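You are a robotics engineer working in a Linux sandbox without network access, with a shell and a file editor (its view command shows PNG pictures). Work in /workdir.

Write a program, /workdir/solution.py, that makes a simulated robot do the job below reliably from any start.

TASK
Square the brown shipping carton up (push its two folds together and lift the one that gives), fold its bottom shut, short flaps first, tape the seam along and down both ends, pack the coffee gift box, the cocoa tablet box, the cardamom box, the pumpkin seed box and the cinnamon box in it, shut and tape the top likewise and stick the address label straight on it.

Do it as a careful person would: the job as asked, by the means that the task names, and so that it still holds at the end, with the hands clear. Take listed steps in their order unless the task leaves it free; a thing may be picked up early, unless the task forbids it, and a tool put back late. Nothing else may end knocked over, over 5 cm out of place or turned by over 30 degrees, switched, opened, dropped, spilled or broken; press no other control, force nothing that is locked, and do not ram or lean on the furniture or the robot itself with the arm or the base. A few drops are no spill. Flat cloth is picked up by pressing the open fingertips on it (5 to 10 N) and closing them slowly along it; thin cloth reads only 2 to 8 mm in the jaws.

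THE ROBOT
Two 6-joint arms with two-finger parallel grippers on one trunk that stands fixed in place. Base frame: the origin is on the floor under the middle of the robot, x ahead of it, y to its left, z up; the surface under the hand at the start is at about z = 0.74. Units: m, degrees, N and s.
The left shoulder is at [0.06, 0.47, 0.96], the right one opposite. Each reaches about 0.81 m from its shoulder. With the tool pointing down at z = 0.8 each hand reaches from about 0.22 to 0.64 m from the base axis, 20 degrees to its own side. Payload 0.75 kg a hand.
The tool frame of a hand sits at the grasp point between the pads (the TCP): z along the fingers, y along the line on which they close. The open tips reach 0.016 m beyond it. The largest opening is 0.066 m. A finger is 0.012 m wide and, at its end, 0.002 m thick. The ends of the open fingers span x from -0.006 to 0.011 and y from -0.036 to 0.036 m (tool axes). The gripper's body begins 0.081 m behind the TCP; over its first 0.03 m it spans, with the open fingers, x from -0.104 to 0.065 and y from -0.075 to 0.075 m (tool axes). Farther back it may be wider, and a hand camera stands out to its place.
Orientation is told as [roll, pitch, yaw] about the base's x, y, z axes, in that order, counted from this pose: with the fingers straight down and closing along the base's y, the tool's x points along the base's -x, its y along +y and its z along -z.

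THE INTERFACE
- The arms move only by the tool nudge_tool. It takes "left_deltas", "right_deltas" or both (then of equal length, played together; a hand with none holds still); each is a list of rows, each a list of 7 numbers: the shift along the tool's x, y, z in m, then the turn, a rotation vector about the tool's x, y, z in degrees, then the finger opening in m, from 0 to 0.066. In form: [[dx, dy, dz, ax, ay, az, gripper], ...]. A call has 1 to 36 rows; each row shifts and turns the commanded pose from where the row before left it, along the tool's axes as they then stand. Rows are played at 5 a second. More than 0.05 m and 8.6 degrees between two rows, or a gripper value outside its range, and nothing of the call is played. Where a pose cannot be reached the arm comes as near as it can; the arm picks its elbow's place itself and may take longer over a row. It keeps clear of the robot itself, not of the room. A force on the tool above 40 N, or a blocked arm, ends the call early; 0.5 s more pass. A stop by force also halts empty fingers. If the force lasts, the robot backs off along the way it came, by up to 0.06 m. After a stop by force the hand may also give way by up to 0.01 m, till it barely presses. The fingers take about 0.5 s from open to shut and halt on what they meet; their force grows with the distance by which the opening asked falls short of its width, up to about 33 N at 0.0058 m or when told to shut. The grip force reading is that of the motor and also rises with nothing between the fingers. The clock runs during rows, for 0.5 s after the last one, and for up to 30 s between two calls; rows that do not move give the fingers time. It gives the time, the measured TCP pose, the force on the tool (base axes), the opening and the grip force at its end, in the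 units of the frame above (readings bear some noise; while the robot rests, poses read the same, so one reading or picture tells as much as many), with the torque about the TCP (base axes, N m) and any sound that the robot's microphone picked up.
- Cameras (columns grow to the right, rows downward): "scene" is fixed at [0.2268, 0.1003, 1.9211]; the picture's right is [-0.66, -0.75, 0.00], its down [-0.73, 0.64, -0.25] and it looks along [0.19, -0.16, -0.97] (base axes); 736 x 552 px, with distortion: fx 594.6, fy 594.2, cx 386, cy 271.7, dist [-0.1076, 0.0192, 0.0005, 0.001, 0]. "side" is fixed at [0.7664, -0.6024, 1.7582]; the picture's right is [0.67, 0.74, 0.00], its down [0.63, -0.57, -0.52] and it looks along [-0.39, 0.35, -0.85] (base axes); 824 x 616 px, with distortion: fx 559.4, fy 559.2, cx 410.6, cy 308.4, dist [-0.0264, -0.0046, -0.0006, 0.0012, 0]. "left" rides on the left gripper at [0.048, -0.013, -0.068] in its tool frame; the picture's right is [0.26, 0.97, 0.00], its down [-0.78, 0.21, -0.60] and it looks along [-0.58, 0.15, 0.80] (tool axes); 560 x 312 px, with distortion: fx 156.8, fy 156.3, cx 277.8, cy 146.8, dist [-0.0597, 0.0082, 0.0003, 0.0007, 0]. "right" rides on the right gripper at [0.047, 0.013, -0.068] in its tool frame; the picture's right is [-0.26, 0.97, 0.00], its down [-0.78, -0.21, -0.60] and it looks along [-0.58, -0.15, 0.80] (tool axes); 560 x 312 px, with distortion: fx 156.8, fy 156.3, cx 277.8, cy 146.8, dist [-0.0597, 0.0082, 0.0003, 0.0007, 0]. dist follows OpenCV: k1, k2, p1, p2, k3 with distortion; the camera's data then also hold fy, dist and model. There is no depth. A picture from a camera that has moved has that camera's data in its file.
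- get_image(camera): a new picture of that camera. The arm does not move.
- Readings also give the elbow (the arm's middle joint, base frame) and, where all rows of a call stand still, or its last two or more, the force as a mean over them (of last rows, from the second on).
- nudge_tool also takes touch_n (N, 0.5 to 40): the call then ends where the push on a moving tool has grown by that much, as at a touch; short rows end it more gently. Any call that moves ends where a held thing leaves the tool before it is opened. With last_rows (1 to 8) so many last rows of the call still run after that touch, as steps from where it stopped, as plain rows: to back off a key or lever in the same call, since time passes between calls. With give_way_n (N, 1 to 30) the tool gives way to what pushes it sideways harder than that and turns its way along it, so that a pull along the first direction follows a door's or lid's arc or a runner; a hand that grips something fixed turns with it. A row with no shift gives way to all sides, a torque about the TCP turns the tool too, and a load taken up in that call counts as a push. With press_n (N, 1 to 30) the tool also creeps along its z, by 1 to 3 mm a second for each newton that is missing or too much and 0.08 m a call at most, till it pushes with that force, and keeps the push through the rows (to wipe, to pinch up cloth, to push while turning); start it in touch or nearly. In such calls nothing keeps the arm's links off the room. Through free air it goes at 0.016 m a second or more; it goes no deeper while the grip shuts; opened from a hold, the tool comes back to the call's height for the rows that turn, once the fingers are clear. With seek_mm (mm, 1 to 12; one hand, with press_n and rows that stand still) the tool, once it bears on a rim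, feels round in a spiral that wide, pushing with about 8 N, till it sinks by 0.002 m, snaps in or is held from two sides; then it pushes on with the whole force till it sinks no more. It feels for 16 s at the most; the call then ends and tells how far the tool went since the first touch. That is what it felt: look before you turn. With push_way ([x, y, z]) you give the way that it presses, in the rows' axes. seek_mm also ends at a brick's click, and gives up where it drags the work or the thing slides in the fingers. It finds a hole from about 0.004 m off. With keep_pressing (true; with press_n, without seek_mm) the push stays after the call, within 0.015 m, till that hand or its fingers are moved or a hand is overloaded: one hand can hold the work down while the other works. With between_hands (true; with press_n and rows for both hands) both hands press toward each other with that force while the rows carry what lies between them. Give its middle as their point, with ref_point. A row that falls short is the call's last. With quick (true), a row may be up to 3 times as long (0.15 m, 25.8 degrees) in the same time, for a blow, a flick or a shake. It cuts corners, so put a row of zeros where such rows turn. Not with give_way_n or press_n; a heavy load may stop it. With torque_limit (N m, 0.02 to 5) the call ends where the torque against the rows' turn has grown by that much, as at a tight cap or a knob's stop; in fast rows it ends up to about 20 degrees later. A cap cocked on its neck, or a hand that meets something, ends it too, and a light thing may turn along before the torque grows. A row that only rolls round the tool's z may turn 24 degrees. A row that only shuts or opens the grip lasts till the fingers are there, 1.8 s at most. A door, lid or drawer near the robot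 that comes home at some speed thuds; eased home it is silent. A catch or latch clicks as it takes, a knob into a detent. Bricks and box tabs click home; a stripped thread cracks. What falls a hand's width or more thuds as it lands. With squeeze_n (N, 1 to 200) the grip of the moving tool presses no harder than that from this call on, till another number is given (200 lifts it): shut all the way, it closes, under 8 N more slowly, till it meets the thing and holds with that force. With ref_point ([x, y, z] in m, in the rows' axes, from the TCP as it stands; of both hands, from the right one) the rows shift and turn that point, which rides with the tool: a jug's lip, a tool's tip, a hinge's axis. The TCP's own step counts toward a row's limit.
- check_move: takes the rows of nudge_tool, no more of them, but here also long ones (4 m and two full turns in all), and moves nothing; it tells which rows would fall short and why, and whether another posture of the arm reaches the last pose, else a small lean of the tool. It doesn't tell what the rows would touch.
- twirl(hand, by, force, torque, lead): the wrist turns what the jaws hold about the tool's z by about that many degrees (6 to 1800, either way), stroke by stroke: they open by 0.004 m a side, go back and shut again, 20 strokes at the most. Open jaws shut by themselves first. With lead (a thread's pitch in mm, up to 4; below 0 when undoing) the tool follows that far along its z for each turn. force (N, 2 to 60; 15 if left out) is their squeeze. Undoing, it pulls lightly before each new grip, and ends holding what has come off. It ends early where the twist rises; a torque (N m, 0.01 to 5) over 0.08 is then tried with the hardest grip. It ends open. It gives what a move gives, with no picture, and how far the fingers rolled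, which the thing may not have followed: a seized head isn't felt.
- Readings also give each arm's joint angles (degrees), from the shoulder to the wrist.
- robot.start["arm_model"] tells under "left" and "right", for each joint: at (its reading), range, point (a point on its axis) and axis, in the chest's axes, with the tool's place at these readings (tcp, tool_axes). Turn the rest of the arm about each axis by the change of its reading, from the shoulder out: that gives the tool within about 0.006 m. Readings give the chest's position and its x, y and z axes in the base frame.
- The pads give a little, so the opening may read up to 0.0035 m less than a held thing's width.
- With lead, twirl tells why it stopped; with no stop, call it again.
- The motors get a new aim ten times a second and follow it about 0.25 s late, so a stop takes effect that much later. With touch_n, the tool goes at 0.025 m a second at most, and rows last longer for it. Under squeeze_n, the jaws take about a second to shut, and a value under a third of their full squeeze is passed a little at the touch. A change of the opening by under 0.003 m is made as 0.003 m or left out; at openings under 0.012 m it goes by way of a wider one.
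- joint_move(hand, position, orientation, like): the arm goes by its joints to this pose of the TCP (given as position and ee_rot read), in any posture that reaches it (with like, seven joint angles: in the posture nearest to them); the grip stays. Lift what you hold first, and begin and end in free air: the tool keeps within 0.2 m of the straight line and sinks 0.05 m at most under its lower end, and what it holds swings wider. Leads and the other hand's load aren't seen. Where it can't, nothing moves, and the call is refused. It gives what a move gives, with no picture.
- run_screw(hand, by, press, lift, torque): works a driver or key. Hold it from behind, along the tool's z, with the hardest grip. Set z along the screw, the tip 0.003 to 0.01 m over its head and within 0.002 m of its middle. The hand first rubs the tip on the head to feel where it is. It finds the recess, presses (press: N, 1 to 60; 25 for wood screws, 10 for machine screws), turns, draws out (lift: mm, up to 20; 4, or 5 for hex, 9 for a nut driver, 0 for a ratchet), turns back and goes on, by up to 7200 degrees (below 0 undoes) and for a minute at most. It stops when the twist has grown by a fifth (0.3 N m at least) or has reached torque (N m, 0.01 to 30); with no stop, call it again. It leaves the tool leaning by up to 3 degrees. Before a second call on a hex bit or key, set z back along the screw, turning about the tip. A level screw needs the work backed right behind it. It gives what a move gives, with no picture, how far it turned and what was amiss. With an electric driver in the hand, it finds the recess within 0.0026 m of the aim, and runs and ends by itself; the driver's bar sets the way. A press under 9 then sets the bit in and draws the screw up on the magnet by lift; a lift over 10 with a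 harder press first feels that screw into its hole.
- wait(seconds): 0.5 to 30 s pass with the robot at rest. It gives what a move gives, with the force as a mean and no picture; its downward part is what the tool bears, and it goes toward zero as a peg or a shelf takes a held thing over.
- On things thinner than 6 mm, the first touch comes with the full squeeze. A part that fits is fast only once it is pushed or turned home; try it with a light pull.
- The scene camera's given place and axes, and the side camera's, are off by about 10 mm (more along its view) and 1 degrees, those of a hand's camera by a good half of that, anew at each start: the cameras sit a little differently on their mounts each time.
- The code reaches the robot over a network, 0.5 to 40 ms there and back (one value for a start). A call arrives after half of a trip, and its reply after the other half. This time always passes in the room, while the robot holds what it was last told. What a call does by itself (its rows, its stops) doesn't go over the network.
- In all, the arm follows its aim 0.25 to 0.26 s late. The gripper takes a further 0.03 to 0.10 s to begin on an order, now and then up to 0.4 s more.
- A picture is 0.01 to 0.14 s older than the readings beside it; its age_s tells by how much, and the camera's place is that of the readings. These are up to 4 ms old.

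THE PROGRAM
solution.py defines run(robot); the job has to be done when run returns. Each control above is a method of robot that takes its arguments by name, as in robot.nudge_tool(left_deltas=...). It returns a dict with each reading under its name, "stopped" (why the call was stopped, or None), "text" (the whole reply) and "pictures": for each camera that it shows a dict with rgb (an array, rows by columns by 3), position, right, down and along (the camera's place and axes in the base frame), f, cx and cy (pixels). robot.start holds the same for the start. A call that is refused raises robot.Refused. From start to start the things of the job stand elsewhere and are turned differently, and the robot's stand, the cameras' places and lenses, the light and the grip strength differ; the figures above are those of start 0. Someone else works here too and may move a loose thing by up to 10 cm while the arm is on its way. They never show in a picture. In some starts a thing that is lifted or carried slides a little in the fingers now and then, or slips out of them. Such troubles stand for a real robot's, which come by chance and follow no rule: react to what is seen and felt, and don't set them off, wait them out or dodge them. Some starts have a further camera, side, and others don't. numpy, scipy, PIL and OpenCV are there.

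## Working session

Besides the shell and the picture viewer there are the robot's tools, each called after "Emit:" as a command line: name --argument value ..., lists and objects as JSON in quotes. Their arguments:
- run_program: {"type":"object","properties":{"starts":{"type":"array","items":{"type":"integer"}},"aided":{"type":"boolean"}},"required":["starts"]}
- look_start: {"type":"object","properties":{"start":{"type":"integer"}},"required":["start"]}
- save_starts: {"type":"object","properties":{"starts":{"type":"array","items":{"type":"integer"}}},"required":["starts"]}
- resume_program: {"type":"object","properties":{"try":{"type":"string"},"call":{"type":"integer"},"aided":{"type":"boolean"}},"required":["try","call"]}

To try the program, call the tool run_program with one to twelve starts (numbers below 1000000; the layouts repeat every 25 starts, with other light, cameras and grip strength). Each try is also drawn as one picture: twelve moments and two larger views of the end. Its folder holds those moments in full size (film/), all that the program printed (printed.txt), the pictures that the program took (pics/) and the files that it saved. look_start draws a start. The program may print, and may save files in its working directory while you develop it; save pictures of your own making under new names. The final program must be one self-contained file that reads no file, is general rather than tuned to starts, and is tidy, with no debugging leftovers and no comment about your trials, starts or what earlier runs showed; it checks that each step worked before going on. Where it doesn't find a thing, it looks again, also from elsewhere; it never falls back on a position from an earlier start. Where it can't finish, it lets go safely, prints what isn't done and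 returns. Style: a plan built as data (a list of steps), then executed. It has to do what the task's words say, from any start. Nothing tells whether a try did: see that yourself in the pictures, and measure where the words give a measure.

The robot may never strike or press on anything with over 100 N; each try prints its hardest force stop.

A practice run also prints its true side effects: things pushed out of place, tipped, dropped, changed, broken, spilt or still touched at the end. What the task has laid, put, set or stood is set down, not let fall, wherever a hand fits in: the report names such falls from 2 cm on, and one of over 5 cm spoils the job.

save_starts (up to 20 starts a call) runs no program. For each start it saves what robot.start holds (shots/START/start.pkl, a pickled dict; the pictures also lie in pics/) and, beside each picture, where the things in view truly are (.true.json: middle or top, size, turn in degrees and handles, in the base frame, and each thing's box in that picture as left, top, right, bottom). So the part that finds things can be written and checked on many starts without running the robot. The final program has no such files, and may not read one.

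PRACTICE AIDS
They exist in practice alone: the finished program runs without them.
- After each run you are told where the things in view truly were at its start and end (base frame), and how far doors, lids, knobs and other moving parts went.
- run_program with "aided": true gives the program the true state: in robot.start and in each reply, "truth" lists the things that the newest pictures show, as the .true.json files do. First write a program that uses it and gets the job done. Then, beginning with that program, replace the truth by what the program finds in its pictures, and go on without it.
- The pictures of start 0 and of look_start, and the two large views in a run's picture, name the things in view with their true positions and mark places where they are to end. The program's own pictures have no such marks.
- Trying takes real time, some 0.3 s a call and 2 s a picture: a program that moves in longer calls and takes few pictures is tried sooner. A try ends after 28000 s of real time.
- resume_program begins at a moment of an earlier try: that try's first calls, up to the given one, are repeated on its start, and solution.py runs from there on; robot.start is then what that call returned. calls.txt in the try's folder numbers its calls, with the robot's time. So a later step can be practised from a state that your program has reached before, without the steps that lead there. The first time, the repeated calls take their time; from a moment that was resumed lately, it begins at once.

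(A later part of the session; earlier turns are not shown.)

```bash
cd /workdir; cat src/d_things.py src/e_job.py; cat dev/h.py; cat solution.py; cat tmp/sv.py
```

```text
# --------------------------------------------------------------------------- the things of the job

LENGTH, WIDTH, FLAP, SHEET = 0.24, 0.17, 0.085, 0.0035  # the carton
LONG_HINGE, SHORT_HINGE = 0.051, 0.047  # from the middle of its walls
Box = namedtuple("Box", "size colour")  # the colour is the mean of its top
BOXES = {"coffee gift box": Box((0.1, 0.054, 0.04), (-0.1, -0.33, -0.08)),
         "cardamom box": Box((0.07, 0.046, 0.03), (-0.18, -0.16, 0.07)),
         "pumpkin seed box": Box((0.075, 0.048, 0.032), (0.12, -0.47, 0.28)),
         "cinnamon box": Box((0.09, 0.04, 0.028), (0.42, -0.42, 0.11)),
         "cocoa tablet box": Box((0.095, 0.052, 0.036), (0.37, -0.3, -0.17))}
LOOSE = (0.03, 0.03, 10)  # how far a thing may be off the place where it is looked for


def carton_blocks(opening, bottom_flaps=(0,) * 4, top_flaps=(0,) * 4):
    """Walls and flaps about the front wall's middle: x toward the top, y along that wall and z toward the back wall."""
    side = vec(0, -cos(opening), sin(opening))
    walls = ((0 * Y, Y, LENGTH, LONG_HINGE), (WIDTH * side, -Y, LENGTH, LONG_HINGE),
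             ((WIDTH * side - LENGTH * Y) / 2, -side, WIDTH, SHORT_HINGE),
             ((WIDTH * side + LENGTH * Y) / 2, side, WIDTH, SHORT_HINGE))
    blocks = []
    for (middle, along, length, hinge), *angles in zip(walls, bottom_flaps, top_flaps):
        inward = vec(0, -along[2], along[1])
        blocks.append([middle, hinge * X, length / 2 * along, SHEET / 2 * inward])
        for way, angle in zip((-X, X), angles):
            out, face = way * cos(angle) + inward * sin(angle), inward * cos(angle) - way * sin(angle)
            blocks.append([middle + hinge * way + FLAP / 2 * out, FLAP / 2 * out, (length / 2 - 0.002) * along,
                           SHEET / 2 * face])
    return np.array(blocks)


def lying_carton(x, y, yaw, opening):
    return placed(carton_blocks(opening), vec(x, y, TABLE + SHEET / 2), rot_z(yaw))


def disc_blocks(centre, radius, half_height):
    return [block(centre, rot_z(turn), (radius * cos(11.25), radius * sin(11.25), half_height))
            for turn in np.arange(0, 180, 22.5)]


GUN = np.array([span((-0.0625, -0.015, -0.012), (0.0625, 0.015, 0.012)), *disc_blocks(vec(0.124, 0.024, 0), 0.0545, 0.024)])


def lying_gun(x, y, yaw):
    return placed(GUN, vec(x, y, TABLE + 0.029), rot_z(yaw))


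def lying_box(size, x, y, yaw):
    return block(vec(x, y, TABLE + size[2] / 2), rot_z(yaw), vec(*size) / 2)[None]


def lying_label(x, y, yaw):
    return block(vec(x, y, 0.815), rot_z(yaw), (0.057, 0.038, 0.0002))[None]


def standing_feeder(x, y, yaw):
    return placed([span((-0.085, -0.06, 0), (0.033, 0.06, 0.075))], vec(x, y, TABLE), rot_z(yaw))


def put(shape, place):
    shape.value[:len(place)] = shape.prior[:len(place)] = place


def search(view, shape, spots, yaws, grain, colour=None):
    """Put the shape at that one of the spots and yaws which suits the view best, and fit it there."""
    if len(spots):
        places = np.c_[np.repeat(spots[:, :2], len(yaws), axis=0), np.tile(yaws, len(spots))]
        scores = likelihoods(view, shape, places, grain)
        if colour:
            top = shape.blocks[0]
            face = grid(*[np.linspace(-0.85, 0.85, 9)] * 2) @ top[1:3] @ rot_z(shape.yaw) + (top[0, 2] + top[3, 2]) * Z
            mean = view.sample(view.colours, view.project(laid(face, places))).mean(1)
            scores -= 0.02 * np.minimum((((mean - colour) / (0.07, 0.07, 0.2)) ** 2).sum(1), 40)
        put(shape, places[np.argmax(scores)])
    return match(fit([(view, shape)], [shape], (8, 4, 3)))


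def spots_of(view, colour, z, taken, near_edge, step=0.008):
    """Points at the height z over the table, round which the view has the colour and none of the blocks taken."""
    spots = grid(np.arange(near_edge + 0.01, 0.78, step), np.arange(-0.7, 0.7, step), [z])
    spots = spots[evidence(view, colour, spots[:, None] + grid([-0.007, 0, 0.007], [-0.007, 0, 0.007], [0])) > 0.7]
    spots = spots[evidence(view, "table", spots[:, None] + [0.1 * heading(yaw) for yaw in range(0, 360, 20)]) > 0.25]
    return spots[~covers(np.vstack(taken), view.eye, spots - view.eye)]


def table_edge(view):
    """The x at which the table begins."""
    xs = np.arange(0.4, 0.18, -0.002)
    blue = view.sample(view.shade("table"), view.project(grid(xs, np.arange(-0.55, 0.55, 0.02), [TABLE]).reshape(len(xs), -1, 3)))
    return xs[np.argmax(np.append(blue.mean(1)[:-1] < 0.15, True))]


# --------------------------------------------------------------------------- the job and its survey

SURVEY = ((0, 35, 75, 55, 80, 115), (-5, 10, 120, 65, 80, -30), (50, 45, 45, 0, 95, 15),
          (45, 0, 130, 25, 10, -20), (80, 55, 30, -45, 105, -100), (80, 5, 125, -65, 55, -75))
FOUND = 0.55  # this share of a thing's outline has to match


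class Job:
    """The robot and what is known of the things."""

    def __init__(self, robot):
        self.rig = Rig(robot)
        self.eyes = Eyes(self.rig)
        self.near_edge = None
        self.carton = Shape(lying_carton, ("card", "table"), (0.45, 0, 0, 2), LOOSE + (0,))
        self.loose = {"tape gun": Shape(lying_gun, ("not table", "table"), (0.45, 0, 0), LOOSE),
                      "address label": Shape(lying_label, ("white", "not white"), (0.45, 0, 0), LOOSE),
                      **{name: Shape(partial(lying_box, box.size), ("not table", "table"), (0.45, 0, 0), LOOSE)
                         for name, box in BOXES.items()}}  # what lies on the table

    def obstacles(self, names):
        """The blocks of those loose things; the label stands for its feeder."""
        return [standing_feeder(*self.loose[name].value) if name == "address label" else self.loose[name].blocks
                for name in names]

    def spot(self, view, name, known):
        """Look for a loose thing all over the table, but where the carton and the known things are."""
        shape, taken = self.loose[name], [self.carton.blocks, *self.obstacles(known)]
        if name in BOXES:
            spots = spots_of(view, "not table", TABLE + BOXES[name].size[2], taken, self.near_edge)
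            return search(view, shape, spots, np.arange(0, 180, 12), 0.006, BOXES[name].colour) > FOUND
        if name == "tape gun":
            return search(view, shape, spots_of(view, "red", 0.78, taken, self.near_edge), np.arange(0, 360, 8), 0.008) > FOUND
        return search(view, shape, spots_of(view, "white", 0.815, taken, self.near_edge), np.arange(90, 270, 8), 0.006) > FOUND

    def update(self, view):
        """Follow up the loose things; returns the names of those that the view does not show."""
        known = [name for name, shape in self.loose.items() if match([Sighting(view, shape, 3)]) > FOUND]
        for name in self.loose:
            if name not in known:
                before = self.loose[name].value.copy()
                if self.spot(view, name, known):
                    known.append(name)
                else:
                    put(self.loose[name], before)
        return [name for name in self.loose if name not in known]


def survey(job):
    """Find the things and, from pictures of them in many postures, the faults of the arms and cameras."""
    rig, eyes = job.rig, job.eyes
    for _ in range(3):
        rig.swing(PARKED, PARKED)
        before = eyes.look()
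        job.near_edge = table_edge(before)
        spots = grid(np.arange(0.3, 0.62, 0.015), np.arange(-0.2, 0.3, 0.015))
        if search(before, job.carton, spots, np.arange(-44, 45, 4), 0.012) < 0.4:
            continue
        missing = job.update(before)
        views = []
        for side in SIDES:
            for q in SURVEY:
                rig.swing(**{side: Posture(q)})
                views.append(eyes.look(side))
            rig.swing(**{side: PARKED})
        after = eyes.look()
        marks = [job.carton] + [job.loose[name] for name in BOXES if name not in missing]
        marks = [shape for shape in marks
                 if match([Sighting(after, shape, 3)]) > 0.8 * match([Sighting(before, shape, 3)])]
        if job.carton in marks and calibrate(job, views, after, marks):
            job.near_edge = table_edge(after)
            rig.anchor()
            return
    raise Trouble("the flat carton is not to be seen clearly")


def calibrate(job, views, scene, marks):
    arms, fingers = job.rig.arms.values(), [(view, Fingers()) for view in views]
    fit(fingers, [arm.mount for arm in arms], (22, 12, 5))
    guesses = [job.eyes.scene, *marks, *(guess for arm in arms for guess in (arm.offsets, arm.seat))]
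    fit([(view, job.carton) for view in views] + [(scene, shape) for shape in marks], guesses, (36, 20, 10))
    guesses += [arm.mount for arm in arms] + [view.guesses[-1] for view in views]
    sightings = fit([(view, shape) for view in views + [scene] for shape in marks] + fingers, guesses, (6, 3))
    return all(match([s for s in sightings if s.view.arm is arm and s.shape is job.carton]) > 0.5 for arm in arms)
"""development harness: builds src into one module, logs, records replies, checkpoints the job"""
import sys,glob,pickle,os,copy,types,time,json,traceback
_src=''.join(open(f).read() for f in sorted(glob.glob('/workdir/src/*.py')))
_path='/workdir/tmp/lib_%d.py'%os.getpid() if os.getcwd()=='/workdir' else os.path.abspath('lib.py')
if os.getcwd()!='/workdir': open(_path,'w').write(_src)
else:
    import linecache; linecache.cache[_path]=(len(_src),None,_src.splitlines(True),_path)
lib=types.ModuleType('lib'); sys.modules['lib']=lib; exec(compile(_src,_path,'exec'),lib.__dict__)
from lib import *
sys.path.insert(0,'/workdir/dev')
from truth import carton_truth,gun_truth
np.set_printoptions(precision=4,suppress=True,linewidth=200)
D=types.SimpleNamespace(n=0,truth={},gauge=(np.eye(3),np.zeros(3)),mute=False,job=None,record=True,out=None,step='',dry=False)
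def log(*a):
    if D.out: print(*a,file=D.out); return
    with open('log.txt','a') as f: print(*a,file=f)
lib.log=log
def mm(v): return (np.asarray(v)*1000).round(0).astype(int)
lib.mm=mm
def loadall(f):
    o=[]; f=open(f,'rb')
    try:
        while 1: o.append(pickle.load(f))
    except EOFError: return o
def pack(r):
    r=dict(r); r['pictures']={k:{**p,'rgb':cv2.imencode('.png',p['rgb'])[1]} for k,p in r.get('pictures',{}).items()}; return r
def unpack(r):
    r=dict(r); r['pictures']={k:{**p,'rgb':cv2.imdecode(p['rgb'],1)} for k,p in r.get('pictures',{}).items()}; return r
def take(r):
    if 'truth' in r: D.truth={t['name'].replace('brown shipping ',''):t for t in r['truth']}
_call=Rig.call
def call(s,name,**kw):
    D.n+=1; k=len(s.sounds)
    try: r=_call(s,name,**kw)
    except s.robot.Refused as e:
        log('REFUSED',D.n,name,str(e)[:100])
        if D.record: pickle.dump((D.n,name,None),open('replies.pkl','ab'))
        raise
    take(r)
    if D.record: pickle.dump((D.n,name,pack(r)),open('replies.pkl','ab'))
    if r.get('stopped'): log('STOP',D.n,r['stopped'][:90])
    if [x for x in s.sounds[k:] if not(D.mute and x=='rip')]: log('SND',D.n,*s.sounds[k:])
    if 'out of reach' in r['text']: log('REACH',D.n)
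    return r
Rig.call=call
Rig.__getstate__=lambda s:{k:v for k,v in s.__dict__.items() if k!='robot'}
def mark(name,step=None):
    if D.record: pickle.dump((D.n,name,step,pickle.dumps((D.job,D.gauge,D.truth))),open('marks.pkl','ab'))
    log('MARK',D.n,name)
lib.mark=mark
def restore(robot,run,call):
    n,name,step,blob=[m for m in loadall('/workdir/runs/%s/marks.pkl'%run) if m[0]==call][-1]
    D.job,D.gauge,D.truth=pickle.loads(blob); D.n=n; D.job.rig.robot=robot
    if type(robot).__name__=='Mock': robot.dry(D.job)
    return step
def setgauge():
    C=carton_truth(D.truth); c=D.job.carton
    if C: R=rot_z(c.yaw-yaw_of(C['R'][:,0])); D.gauge=R,c.centre-R@flat(C['t'])
def mine(p): return D.gauge[0]@vec(*p)+D.gauge[1]
def ct():
    C=carton_truth(D.truth)
    if C: C.update(R=D.gauge[0]@C['R'],t=mine(C['t']),c=mine(C['c']))
    return C
def angles(tag=''):
    C=ct()
    if D.dry: return
    if not C: return log(tag,D.n,'no truth')
    R=C['R']; up=abs(R[2,0])>.7
    log(tag,D.n,'th=%.0f'%C['th'],'c' if up else 'o',mm(C['c' if up else 't']),'yaw=%.1f'%yaw_of(R[:,1 if up else 0]),'tilt=%.0f'%np.degrees(np.arccos(abs(R[2,0 if up else 2]))),*['%s=%.0f'%(k,v) for k,v in sorted(C['fl'].items(),key=lambda kv:kv[0][::-1]) if abs(v)>3],'lag',*[mm(a.lag) for a in D.job.rig.arms.values()])
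lib.angles=angles
def snap(cam,tag=''):
    r=D.job.rig.call('get_image',camera=cam); cv2.imwrite('im%03d_%s_%s.png'%(D.n,tag,cam),r['pictures'][cam]['rgb'][:,:,::-1])
lib.snap=snap
def drive(robot,plan,source=None,upto=None):
    """run plan (name, step, args) from its start or from the mark source=(run, call)"""
    D.dry=type(robot).__name__=='Mock'; first=0
    if source: first=restore(robot,*source) or 0
    else: D.job=Job(robot); take(robot.start); D.record and pickle.dump((0,'start',pack(robot.start)),open('replies.pkl','ab'))
    if source and isinstance(first,str): names=[p[0] for p in plan]; first=names.index(first) if first in names else 0
    for i,(what,step,*args) in list(enumerate(plan))[first:]:
        mark(what,what); t0=time.process_time()
        try: step(D.job,*args)
        except Trouble as e: log('TROUBLE',D.n,what,e); angles('at'); mark('trouble'); return False
        except Exception: log('CRASH',D.n,traceback.format_exc()[-700:]); mark('crash'); return False
        if step is survey: setgauge()
        angles('done %.0fs'%(time.process_time()-t0))
        if what==upto: break
    mark('end',plan[i+1][0] if i+1<len(plan) else None); return True
class Replay:
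    """gives back the recorded replies of a run"""
    class Refused(Exception): pass
    def __init__(s,run,call=0):
        s.R={n:(name,r) for n,name,r in loadall('/workdir/runs/%s/replies.pkl'%run)}; s.start=unpack(s.R[0][1]) if 0 in s.R else None; s.n=call; D.record=False; D.out=sys.stdout; D.n=call
    def __getattr__(s,name):
        def f(**kw):
            s.n+=1
            while s.R[s.n][0]!=name: s.n+=1
            if s.R[s.n][1] is None: raise s.Refused()
            return unpack(s.R[s.n][1])
        return f
def montage(ims,cols,name='m',scale=1):
    h=max(i.shape[0] for i in ims); w=max(i.shape[1] for i in ims); ims=list(ims)+[np.zeros((1,1,3),np.uint8)]*(-len(ims)%cols)
    P=[cv2.copyMakeBorder(np.uint8(i),0,h-i.shape[0],0,w-i.shape[1],0) for i in ims]
    M=np.vstack([np.hstack(P[i:i+cols]) for i in range(0,len(P),cols)])
    cv2.imwrite('/workdir/tmp/%s.png'%name,cv2.resize(M,None,fx=scale,fy=scale,interpolation=cv2.INTER_AREA)[:,:,::-1])
def draw(V,S,k=1):
    im=cv2.resize(np.uint8(V.rgb),None,fx=k,fy=k,interpolation=cv2.INTER_CUBIC); V.place()
    for sh in S:
        e=Sighting(V,sh,3)
        if not len(e.found): continue
        ok=np.zeros(len(e.found),bool); ok[e.found]=np.abs(e.misses())<1.2
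        for p,o in zip(V.project(e.points()),ok): cv2.circle(im,tuple(((p+.5)*k).astype(int)),int(k>1),(0,255,0) if o else (255,0,255),-1)
    return im
lib.draw=draw
exec(open('/workdir/dev/clash.py').read())
exec(open('/workdir/dev/h.py').read())
def rec(job):
    rig=job.rig; rig.swing(PARKED,PARKED); job.eyes.look()
    for side in SIDES:
        for q in SURVEY: rig.swing(**{side:Posture(q)}); rig.call('get_image',camera=side)
        rig.swing(**{side:PARKED})
    job.eyes.look(); rig.anchor()
def run(robot):
    drive(robot,[('rec',rec)])
exec(open('/workdir/dev/h.py').read())
def report(job,T):
    D.truth=T; setgauge(); o=[]
    for n,sh in job.loose.items():
        t=T.get(n) or T.get('red '+n)
        if t: 
            p=mine(t['handles'][0] if 'gun' in n else t['centre']); o.append('%s %s %.1f'%(n[:5],mm(sh.value[:2]-p[:2]),wrap(sh.yaw-t['yaw']-(0 if 'gun' in n else 90)-yaw_of(D.gauge[0][:,0]),180)))
    print('  gauge',mm(mine((.45,0,0))-vec(.45,0,0))[:2],'%.2f'%yaw_of(D.gauge[0][:,0]),'edge %.3f'%job.near_edge,*o)
    for a in job.rig.arms.values(): print('  ',a.side,a.offsets.value.round(1),mm(a.seat.value[:3]),a.seat.value[3:5].round(1),mm(a.mount.value[:3]))
if __name__=='__main__':
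  for run in sys.argv[1:]:
    R=Replay(run); D.job=job=Job(R); T={}
    for n,(k,r) in R.R.items():
        if r and 'truth' in r: T.update({t['name'].replace('brown shipping ',''):t for t in r['truth']})
    keep=[]; look=Eyes.look; job.eyes.look=lambda c='scene':(keep.append(look(job.eyes,c)),keep[-1])[1]
    t0=time.time(); survey(job); print(run,'%.0fs'%(time.time()-t0),[round(match([Sighting(v,job.carton,3)]),2) for v in keep].__repr__().replace('np.float64',''))
    print('  ',job.update(keep[-1]),np.round([match(fit([(keep[-1],s)],[s],(4,3))) for s in job.loose.values()],2)); report(job,T)
    montage([draw(v,[job.carton,*job.loose.values()]) for v in keep[1:13]],3,scale=.8)
    del job.eyes.look; pickle.dump((job,D.gauge),open('tmp/job_%s.pkl'%run,'wb'))
```

```bash
cd /workdir; cat dev/clash.py dev/truth.py dev/sqx.py dev/fold.py dev/gunlab.py
```

```text
"""clearance checks (new library)"""
def boxpts(x0,x1,y0,y1,z0,z1,h=.012):
    a=[np.linspace(u,v,max(2,int((v-u)/h)+2)) for u,v in((x0,x1),(y0,y1),(z0,z1))]
    G=np.stack(np.meshgrid(*a,indexing='ij'),-1); m=np.ones(G.shape[:3],bool); m[1:-1,1:-1,1:-1]=0; return G[m]
def hand_parts(s,g):
    F=[]
    for z in np.arange(.016,-.082,-.008):
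        w=min(.029,.006+(.016-z)*.33); o=min(.027,.002+(.016-z)*.4)
        F+=[(x,k*(g/2+y),z) for x in(-w,0,w) for y in(0,o) for k in(-1,1)]
    F=np.array(F)
    return dict(tip=F[F[:,2]>-.012],finger=F[F[:,2]<=-.012],rail=boxpts(-.025,.025,-.075,.075,-.107,-.081),motor=boxpts(-.045,.03,-.027,.027,-.225,-.1),
      d405=boxpts(-.113,-.04,-.023,.023,-.145,-.098),cam=boxpts(.03,.065,min(0,.03*s),max(0,.03*s),-.1,-.075))
def gunpts():
    a=np.radians(np.arange(0,360,15)); ring=lambda c,r:np.array([(c[0]+r*np.cos(t),c[1]+r*np.sin(t),z) for t in a for z in(-.028,0,.028)])
    P=np.vstack([boxpts(-.0625,.0625,-.015,.015,-.012,.012),ring((.124,.024),.054),ring((.23,-.028),.02),boxpts(.06,.24,-.04,0,-.028,.028)])
    return (P-vec(.045,0,0))@(DOWN@rot_z(180))
def body(arm,P,gun=False):
    D={n:P.p+X_@P.R.T for n,X_ in hand_parts(arm.sign,.066 if P.gap is None else P.gap).items()}
    q=arm.joints_for(P)
    if q is not None:
        e,w,_=arm.links(q)[0]; u=unit(w-e); a=unit(np.cross(u,vec(.3,.5,.8))); b=np.cross(u,a)
        D['fore']=np.array([p+.035*(a*cos(t)+b*sin(t)) for p in np.linspace(e,w,16) for t in range(0,360,45)])
    if gun: D['gun']=P.p+gunpts()@P.R.T
    return D
def gap2(L,R,gun=False):
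    A=body(Arm('left'),L); B=body(Arm('right'),R,gun); best=(9,'','')
    for n,x in A.items():
        T=cKDTree(x)
        for m,y in B.items(): best=min(best,(T.query(y)[0].min(),n,m))
    return '%.0f %s-%s'%(best[0]*1000,*best[1:])
def boxdist(X_,b):
    d=np.abs((X_-b[0])@b[1])-b[2]; return np.linalg.norm(np.maximum(d,0),axis=1)+np.minimum(d.max(1),0)
FIX={'table':(vec(.65,0,.70),np.eye(3),vec(.43,1,.04)),'plate':(vec(-.1,0,.80),np.eye(3),vec(.27,.7,.03))}
def panels(R,t,th,fl={}):
    d=vec(0,-cos(th),sin(th)); A=vec(0,-.12,.0015); B=vec(0,.12,.0015); P={}
    for n,c,e,h,hh in(('f',vec(0,0,.0015),Y,.12,.051),('b',vec(0,0,.0015)+.17*d,-Y,.12,.051),('r',A+.085*d,-d,.085,.047),('l',B+.085*d,d,.085,.047)):
        nin=np.cross(X,e); P[n]=(t+R@c,R@np.c_[X,e,nin],vec(hh,h,.002))
        for m,s in(('b',-1),('t',1)):
            a=fl.get(n+m,0); u=s*X*cos(a)+nin*sin(a)
            P[n+m]=(t+R@(c+s*hh*X+.0425*u),R@np.c_[u,e,np.cross(u,e)],vec(.0425,h-.002,.002))
    return P
def clear(side,P,B={},lim=.012,skip=('tip',),gun=False):
    arm=Arm(side); q=arm.joints_for(P); out=[]
    if q is None: return ['UNREACH']
    if not within_limits(q,3): out.append('LIMIT%s'%q.round(0))
    for n,x in body(arm,P,gun).items():
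        if n in skip: continue
        for m,b in {**B,**FIX}.items():
            d=boxdist(x,b).min()
            if d<lim: out.append('%s-%s:%.0f'%(n,m,d*1000))
    return out
"""development only: the carton's full pose from the aided truth"""
import numpy as np
from scipy.spatial.transform import Rotation as Rot
from scipy.optimize import least_squares
def carton_truth(T):
    T={k.replace('brown shipping ',''):v for k,v in T.items()}
    th=None
    for n in('right wall','left wall','back wall'):
        if 'carton '+n in T: th=T['carton '+n]['now']; th=180-th if n=='back wall' else th; break
    def model(th):
        t=np.radians(th); d=np.array([0,-np.cos(t),np.sin(t)]); nr=np.array([0,-np.sin(t),-np.cos(t)]); z0=.0015; h=.0018
        A=np.array([0,-.12,z0]); B=np.array([0,.12,z0]); C=A+.17*d; D=B+.17*d; X=np.array([1.,0,0]); Y=np.array([0,1.,0])
        W={'front':(np.zeros(3),.051,Y),'back':((C+D)/2+[0,0,h],.051,-Y),'right':(A+.085*d+h*nr,.047,-d),'left':(B+.085*d-h*nr,.047,d)}
        P=[];Q=[]
        def add(a,b): P.append(a);Q.append(b)
        def addv(a,b): VP.append(a);VQ.append(b)
        VP=[];VQ=[]
        if 'carton' in T: add(np.zeros(3),T['carton']['centre'])
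        if 'carton inside' in T: add(np.array([-.045,0,.0865]),T['carton inside']['top'])
        for n,(c,x,ax) in W.items():
            t=T.get('carton %s wall'%n)
            if t: add(c,t['centre']); add({'right':A,'back':C,'left':D}[n],t['pivot']); addv(-X,t['axis'])
            for e,s in(('bottom',-1),('top',1)):
                t=T.get('carton %s %s flap'%(n,e))
                if t: add(c+s*x*X,t['pivot']); addv(-s*ax,t['axis'])
        return map(np.array,(P,Q,VP,VQ))
    def fit(th):
        P,Q,VP,VQ=model(th)
        if len(P)<2 or len(VP)<1: return None
        R=Rot.align_vectors(np.r_[Q-Q.mean(0),VQ*.1],np.r_[P-P.mean(0),VP*.1])[0].as_matrix(); t=Q.mean(0)-R@P.mean(0)
        return np.abs(P@R.T+t-Q).mean()+.1*np.abs(VP@R.T-VQ).mean(),R,t,th
    F=[f for f in map(fit,[th] if th is not None else np.arange(2,178,1.)) if f]
    if not F: return None
    e,R,t,th=min(F,key=lambda f:f[0])
    fl={''.join(w[0] for w in n.split()[1:3]):v['now'] for n,v in T.items() if n.endswith('flap')}
    c=t+R@np.array([0,-.085*np.cos(np.radians(th)),.0015+.085*np.sin(np.radians(th))])
    return dict(R=R,t=t,c=c,th=th,fl=fl,err=e)
def describe(T):
    C=carton_truth(T); s=''
    if C:
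        R=C['R']; s='th=%.1f c=%s top=%s long=%s '%(C['th'],C['c'].round(3),R[:,0].round(2),R[:,1].round(2))+' '.join('%s=%.0f'%(k,v) for k,v in sorted(C['fl'].items(),key=lambda kv:kv[0][::-1]) if abs(v)>.5 or C['th']>20)
    return s
def gun_truth(T):
    t=T.get('red tape gun')
    if not t: return None
    c=np.array(t['centre']); h=np.array(t['handles'][0]); return dict(c=c,h=h,d=(c-h)/np.linalg.norm(c-h),tilt=t['tilt'],yaw=t['yaw'],z=t['foot_top_z'])
from core0 import *
def frame(g):
    C=carton_truth(g.truth); c=C['t'].copy(); c[2]=0; return c,Rz(np.degrees(np.arctan2(C['R'][1,0],C['R'][0,0])))
def pop(g):
    c,M=frame(g)
    RL=M@aim([0,-sd(15),-cd(15)],x=[0,1,0]); RR=lambda l:M@aim([0,sd(l),-cd(l)],x=[0,-1,0]); op=.04
    L=lambda d,z,x=0:tip(c+M@V(x,.12+d,z),RL,op); R=lambda d,z,x=0:tip(c+M@V(x,-.29-d,z),RR(0),op)
    g.go(left=L(.02,.80),right=R(.015,.82),joint=True)
    g.go(left=L(.02,.76),right=R(.012,.76)); g.go(left=L(.02,.738),right=R(.012,.738),hold=1,v=.004)
    g.go(left=L(-.014,.737,-.012),right=R(-.022,.742,-.005),v=.004,hold=3); g.angles('push'); g.show()
    for z in (.012,.024,.036,.048):
        g.go(right=R(-.022-z*.4,.742+z,-.005),v=.004,hold=2); g.angles('  z %.3f F %.0f'%(g.p('right')[2],g.F('right')[1]))
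    if carton_truth(g.truth)['th']<4: return False
    g.go(left=L(0,.737,-.004),right=R(-.02,.80),v=.004); g.angles('relax')
    def arc(a,r,l=0,dz=0): return tip(c+M@V(0,-.12-.17*cd(a)+r,.745+.17*sd(a)+dz),RR(l),op)
    for a,r,l,dz in((25,.012,0,0),(45,.005,0,-.003),(55,0,10,-.008)):
        g.go(right=arc(a,r,l,dz),v=.005,hold=1); g.angles('  a%d F %.0f %.0f'%(a,g.F('left')[1],g.F('right')[1]))
    g.mark('pop'); return True
def pinch(R,t,th,side,tau=30,s=.09,back=0,g=.05,x=-.112):
    d=V(0,-cd(th),sd(th)); p=V(x,.12 if side=='left' else -.12,.0015)+s*d
    z=V(cd(tau),0,0)-sd(tau)*d; Q=aim(z,x=-d)
    return (t+R@(p-back*z),R@Q,g)
def backgrip(th,psi=45,pitch=10,back=0,g=.04,x=-.114,y=None,flip=1):
    """tool pose in the carton frame for pinching the back bottom flap"""
    p=V(x,-.085*cd(th) if y is None else y,.0033+.17*sd(th)); z=V(cd(psi)*cd(pitch),sd(psi)*cd(pitch),-sd(pitch))
    Q=aim(z,x=flip*V(sd(psi),-cd(psi),0)); return p-back*z,Q,g
def inw(R,t,P): return (t+R@P[0],R@P[1],P[2])
def corners(C,h=0):
    R,t,th=C['R'],C['t'],C['th']; d=V(0,-cd(th),sd(th)); A=V(h,-.12,.0015); B=V(h,.12,.0015)
    return dict(A=t+R@A,B=t+R@B,C=t+R@(A+.17*d),D=t+R@(B+.17*d))
def hd(a): return V(cd(a),sd(a),0)
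def yawof(v): return np.degrees(np.arctan2(v[1],v[0]))
def lean(yaw,pitch,across=True,flip=1):
    """tool pointing toward yaw, pitch below level; across: fingers side by side"""
    z=hd(yaw)*cd(pitch)-V(0,0,sd(pitch))
    return aim(z,y=flip*hd(yaw+90)) if across else aim(z,y=flip*(hd(yaw)*sd(pitch)+V(0,0,cd(pitch))))
def diag(th): return np.sqrt(.24**2+.17**2+2*.24*.17*cd(th))
from sqx import *
from geo import *
Z=V(0,0,1)
def standing(g,*exp):
    if exp and type(g.robot).__name__=='Mock': g.warn=False; return exp
    C=carton_truth(g.truth); return V(*C['c'][:2],0),yawof(C['R'][:,1]),C['th']
def shortpinch(c,psi,th,side,z,gap,tilt,s=0,flip=1):
    """pinch of a short flap of the carton standing on its top flaps; tilt: wrist toward the front wall"""
    d=hd(psi-180+th); p=c+(.12 if side=='left' else -.12)*hd(psi)+s*d+z*Z
    return (p,aim(-Z*cd(tilt)+d*sd(tilt),x=flip*d),gap)
def flaptip(c,out,half,zh,a,r,off=0,along=0):
    """point on a flap whose wall faces yaw out"""
    n=hd(out); return c+half*n+zh*Z+r*(Z*cd(a)-n*sd(a))+(off+.002)*(n*cd(a)+Z*sd(a))+along*hd(out+90)
def toward(side,p,deg):
    """tool z leaning so that the wrist goes toward the shoulder"""
    u=SH[side]-p; u[2]=0; return -Z*cd(deg)-unit(u)*sd(deg)
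def comfy(side,ptip,x,maxr=.575,z0=None):
    for deg in range(0,60,2):
        z=toward(side,ptip,deg) if z0 is None else unit(z0+toward(side,ptip,deg)+Z)
        if np.linalg.norm(ptip-.2157*z-SH[side])<maxr: break
    return aim(z,x=x)
def shortpush(c,psi,zh,a,r,off=0,dz=0,gap=.066,al=0):
    T={}
    for k,out in(('left',psi),('right',psi+180)):
        p=flaptip(c,out,.12,zh,a,r,off+.005*cd(min(a,90)),al)+dz*Z
        T[k]=tip(p,comfy(k,p,-hd(out)),gap)
    return T
def longpush(c,psi,zh,a,r,off=0,dz=0,along=(0,0)):
    T={}
    for k,out,al in(('left',psi-90,along[0]),('right',psi+90,along[1])):
        p=flaptip(c,out,.085,zh,a,r,off+.005*cd(min(a,90)))+dz*Z+al*hd(psi)
        T[k]=tip(p,comfy(k,p,-hd(out)),0)
    return T
def seq(L): return {k:[t[k] for t in L] for k in L[0]}
def push(c,out,half,zh,a,r,pitch,off=0,dz=0,gap=.066,al=0):
    p=flaptip(c,out,half,zh,a,r,off+.005*abs(sd(pitch-a)),al)+dz*Z
    return tip(p,lean(out+180,pitch),gap)
def straddle(c,psi,th,zh,a,r,off=0,dz=0,gap=.03,pitch=70):
    f=c-.085*hd(psi-180+th); T={}
    for k,out in(('left',psi),('right',psi+180)):
        T[k]=push(f,out,.12,zh,a,r,pitch,off,dz,gap)
    return T
def deep(c,psi,zh,a,r,off=0,dz=0,pitch=82,sides=('left','right')):
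    T={}
    for k,out in(('left',psi),('right',psi+180)):
        p=flaptip(c,out,.12,zh,a,r,off+.005*abs(sd(pitch-a)))+dz*Z
        if k in sides: T[k]=tip(p,lean(out+180,pitch,flip=-1),0)
    return T
def longs(c,psi,zh,a,r,off=0,dz=0,pitch=42):
    T={}
    for k,out,yw in(('left',psi-90,psi+180),('right',psi+90,psi)):
        p=flaptip(c,out,.085,zh,a,r,off+np.interp(a,[0,30,90],[.012,.003,.004]))+dz*Z
        T[k]=tip(p,lean(yw,pitch),0)
    return T
def err(g): g.log('     e',[((g.p(k)-g.cmd[k][0])*1000).round(0) for k in SG],[g.F(k).round(0) for k in SG])
def longpinch(c,psi,z,gap,s=.05,tilt=30):
    T={}
    for k,sg in(('left',1),('right',-1)):
        e=sg*hd(psi); t=tilt if k=='left' else -8
        T[k]=(c+sg*.085*hd(psi-90)+(s*.6 if k=='left' else .03)*e+z*Z,aim(-Z*cd(t)-e*sd(t),x=e),gap)
    return T
def longs2(c,psi,zh,a,r,off=0,dz=0):
    T={}; o=np.interp(a,[0,45,90],[28,22,12])
    p=flaptip(c,psi-90,.085,zh,a,r,off+.002)+dz*Z; z=unit(-Z-np.tan(np.radians(38))*hd(psi)-np.tan(np.radians(o))*hd(psi-90))
    T['left']=tip(p,aim(z,y=hd(psi-90)),0)
    p=flaptip(c,psi+90,.085,zh,a,r,off+.004)+dz*Z
    T['right']=tip(p,lean(psi-90,90-o-8),0)
    return T
def seamhold(c,psi,z,al,gap=.066,side=0,back=38,out=0,flip=1):
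    """left fingertips across the seam"""
    t=hd(psi); n=hd(psi-90); zz=unit(-Z-np.tan(np.radians(back))*t-np.tan(np.radians(out))*n)
    return tip(c+al*t+side*n+z*Z,aim(zz,y=flip*n),gap)
def reachz(side,ptip,z,way,maxr=.565):
    """lean z further along way until the wrist is within reach"""
    for d in np.arange(0,1.5,.02):
        zz=unit(unit(z)-d*way)
        if np.linalg.norm(ptip-.2157*zz-SH[side])<maxr: break
    return zz
def longs3(c,psi,zh,a,r,off=0,dz=0,al=0):
    T={}; o=np.interp(a,[0,45,90],[28,24,14]); t=hd(psi); n=hd(psi-90)
    p=flaptip(c,psi-90,.085,zh,a,r,off+.002)+dz*Z+al*t; z=unit(-Z-np.tan(np.radians(25))*t-np.tan(np.radians(o))*n)
    T['left']=tip(p,aim(reachz('left',p,z,t),y=n),0)
    p=flaptip(c,psi+90,.085,zh,a,r,off+.004)+dz*Z-al*t
    T['right']=tip(p,lean(psi-90,90-o-8),0)
    return T
exec(open('/workdir/dev/lab.py').read())
ROL=vec(.185,-.028,0)
GRIP=DOWN@rot_z(180)
def gpose(rol,ty,al,tw=0):
    G=rot_z(ty+180)@rot_x(90)@rot_z(-al); return Pose(rol-G@ROL,G@rot_y(tw)@GRIP,0)
def trueroller(g):
    t=gun_truth(g.truth)
    if not t: return None,None
    d=t['d']; z=-g.right.R[:,2]; z=unit(z-d*(d@z)); y=np.cross(z,d); G=np.c_[d,y,z]@rot_z(-10.2)
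    return t['h']+G@vec(.23,-.028,0),G
def stand(g):
    C=carton_truth(g.truth); return flat(C['c']),yaw_of(C['R'][:,1])
def seamhold(c,psi,z,al,gap=.066,side=0,back=38,out=0):
    t=heading(psi); n=heading(psi-90)
    return tips_at(c+al*t+side*n+z*Z,aim(-Z-tan(back)*t-tan(out)*n,y=n),gap)
class Tape:
    def __init__(s,g,c=None,psi=None):
        s.g=g; s.c,s.psi=stand(g); s.t=heading(s.psi); s.n=heading(s.psi-90); s.M=np.array([s.t,s.n,Z]); s.off=g.mem.get('off',np.zeros(3)); g.mem['mute']=1
    def go(s,a,z,al,tag='',n=0,step=.004,rest=0,yaw=0):
        g=s.g; k=len(g.sounds); g.move(right=gpose(s.c+a*s.t+z*Z+n*s.n+s.off,s.psi+yaw,al,g.mem.get('tw',0)),step=step,turn=3,rest=rest)
        r,G=trueroller(g)
        if r is not None and not g.dry:
            x=-G[:,0]; log(tag,g.n,'nom',mm((a,z)),round(al),'true',mm(s.M@(r-s.c)),'al %.0f'%np.degrees(np.arctan2(x[2],x@s.t)),'ax',np.degrees(s.M@G[:,2])[[0,2]].round().astype(int),'lag',mm(s.M@g.right.lag),*g.sounds[k:])
    def cal(s,a,z,al):
        g=s.g; s.go(a,z,al,rest=1,step=.01); g.settle('right'); r,_=trueroller(g)
        if not g.dry: s.off=s.off+s.c+a*s.t+z*Z-r; g.mem['off']=s.off; log('off',mm(s.M@s.off))

def pickgun(g,h=vec(.387,-.453,.769),yaw=5):
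    a=g.right; p=h+.045*heading(yaw); y=min(yaw,yaw_of(p-a.shoulder)-11); M=rot_z(y); R=M@GRIP
    g.move(right=Pose(flat(p)+.86*Z,R,.055),by_joints=True); g.anchor('right'); g.move(right=Pose(flat(p)+.80*Z)); g.settle('right')
    g.move(right=Pose(flat(p)+.767*Z),step=.008); g.settle('right'); g.grip(right=0); rep(g,'shut')
    for P in rollup(a,a.goal.p,y): g.move(right=P,step=.012,turn=4,rest=0); rep(g,'roll')
    g.move(right=shifted(a.goal,.07*Z)); rep(g,'up')
    g.settle('right'); log('trim',a.trim.round(1))
    hang=lambda q1,q2,q3:a.pose_at(vec(q1,q2,q3,0,90-q2-q3,0))
    g.move(right=[gpose(vec(.48,-.40,1.0),165,75),hang(20,0,65)],step=.02,turn=5); rep(g,'high')
    g.move(right=hang(20,0,118),step=.015,turn=5); rep(g,'low'); g.settle('right'); log('trim',a.trim.round(1))
def rep(g,tag):
    t=gun_truth(g.truth); a=g.right
    if t and not g.dry:
        d=(a.R@GRIP.T).T@t['d']; log(tag,g.n,'tilt',t['tilt'],'in %.1f be %.1f'%(np.degrees(np.arcsin(d[1]))-10.2,np.degrees(np.arctan2(d[2],d[0]))),'gap',a.gap,'lag',mm(a.lag),a.q.round(0))
    else: log('DRY',tag,a.q.round(0))

def rollup(a,p0,y):
    C=vec(.193,-.036,-.029); c=p0+rot_z(y)@C; out=[]; pit=0
    for ro,least in((0,12),(6,24),(16,34),(30,42),(45,48),(60,52),(75,56),(90,60)):
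        for pit in np.arange(max(pit,least),90,1.):
            G=rot_z(y)@rot_y(pit)@rot_x(ro); P=Pose(c-G@C-(.19*(1-cos(pit))+(p0[0]-.40)*min(1,ro/30))*heading(y),G@GRIP,0)
            q=a.joints_for(P,vec(0,0,0,45,90,-170))
            if -173<q[5]<0: break
        out.append(P)
    return out

def yielded(al,Fa,Fz):
    """roller displacement (t,z) and pitch change under the contact force"""
    u=vec(-sin(al+8.6),cos(al+8.6)); F=vec(Fa,Fz); s=(u@F)/280
    return F/500+s*u,-np.degrees(s/.187)
def press(T,a,z,al,Fa,Fz,tag='',**k):
    d,da=yielded(al,Fa,Fz); log('  want',mm((a,z)),al,end='') if 0 else None
    # command: TCP shifted by the arm's give, gun pitched by its own give
    T.go(a-d[0],z-d[1],al-da,'w%d,%d,%d'%(a*1000,z*1000,al)+tag,**k)
```

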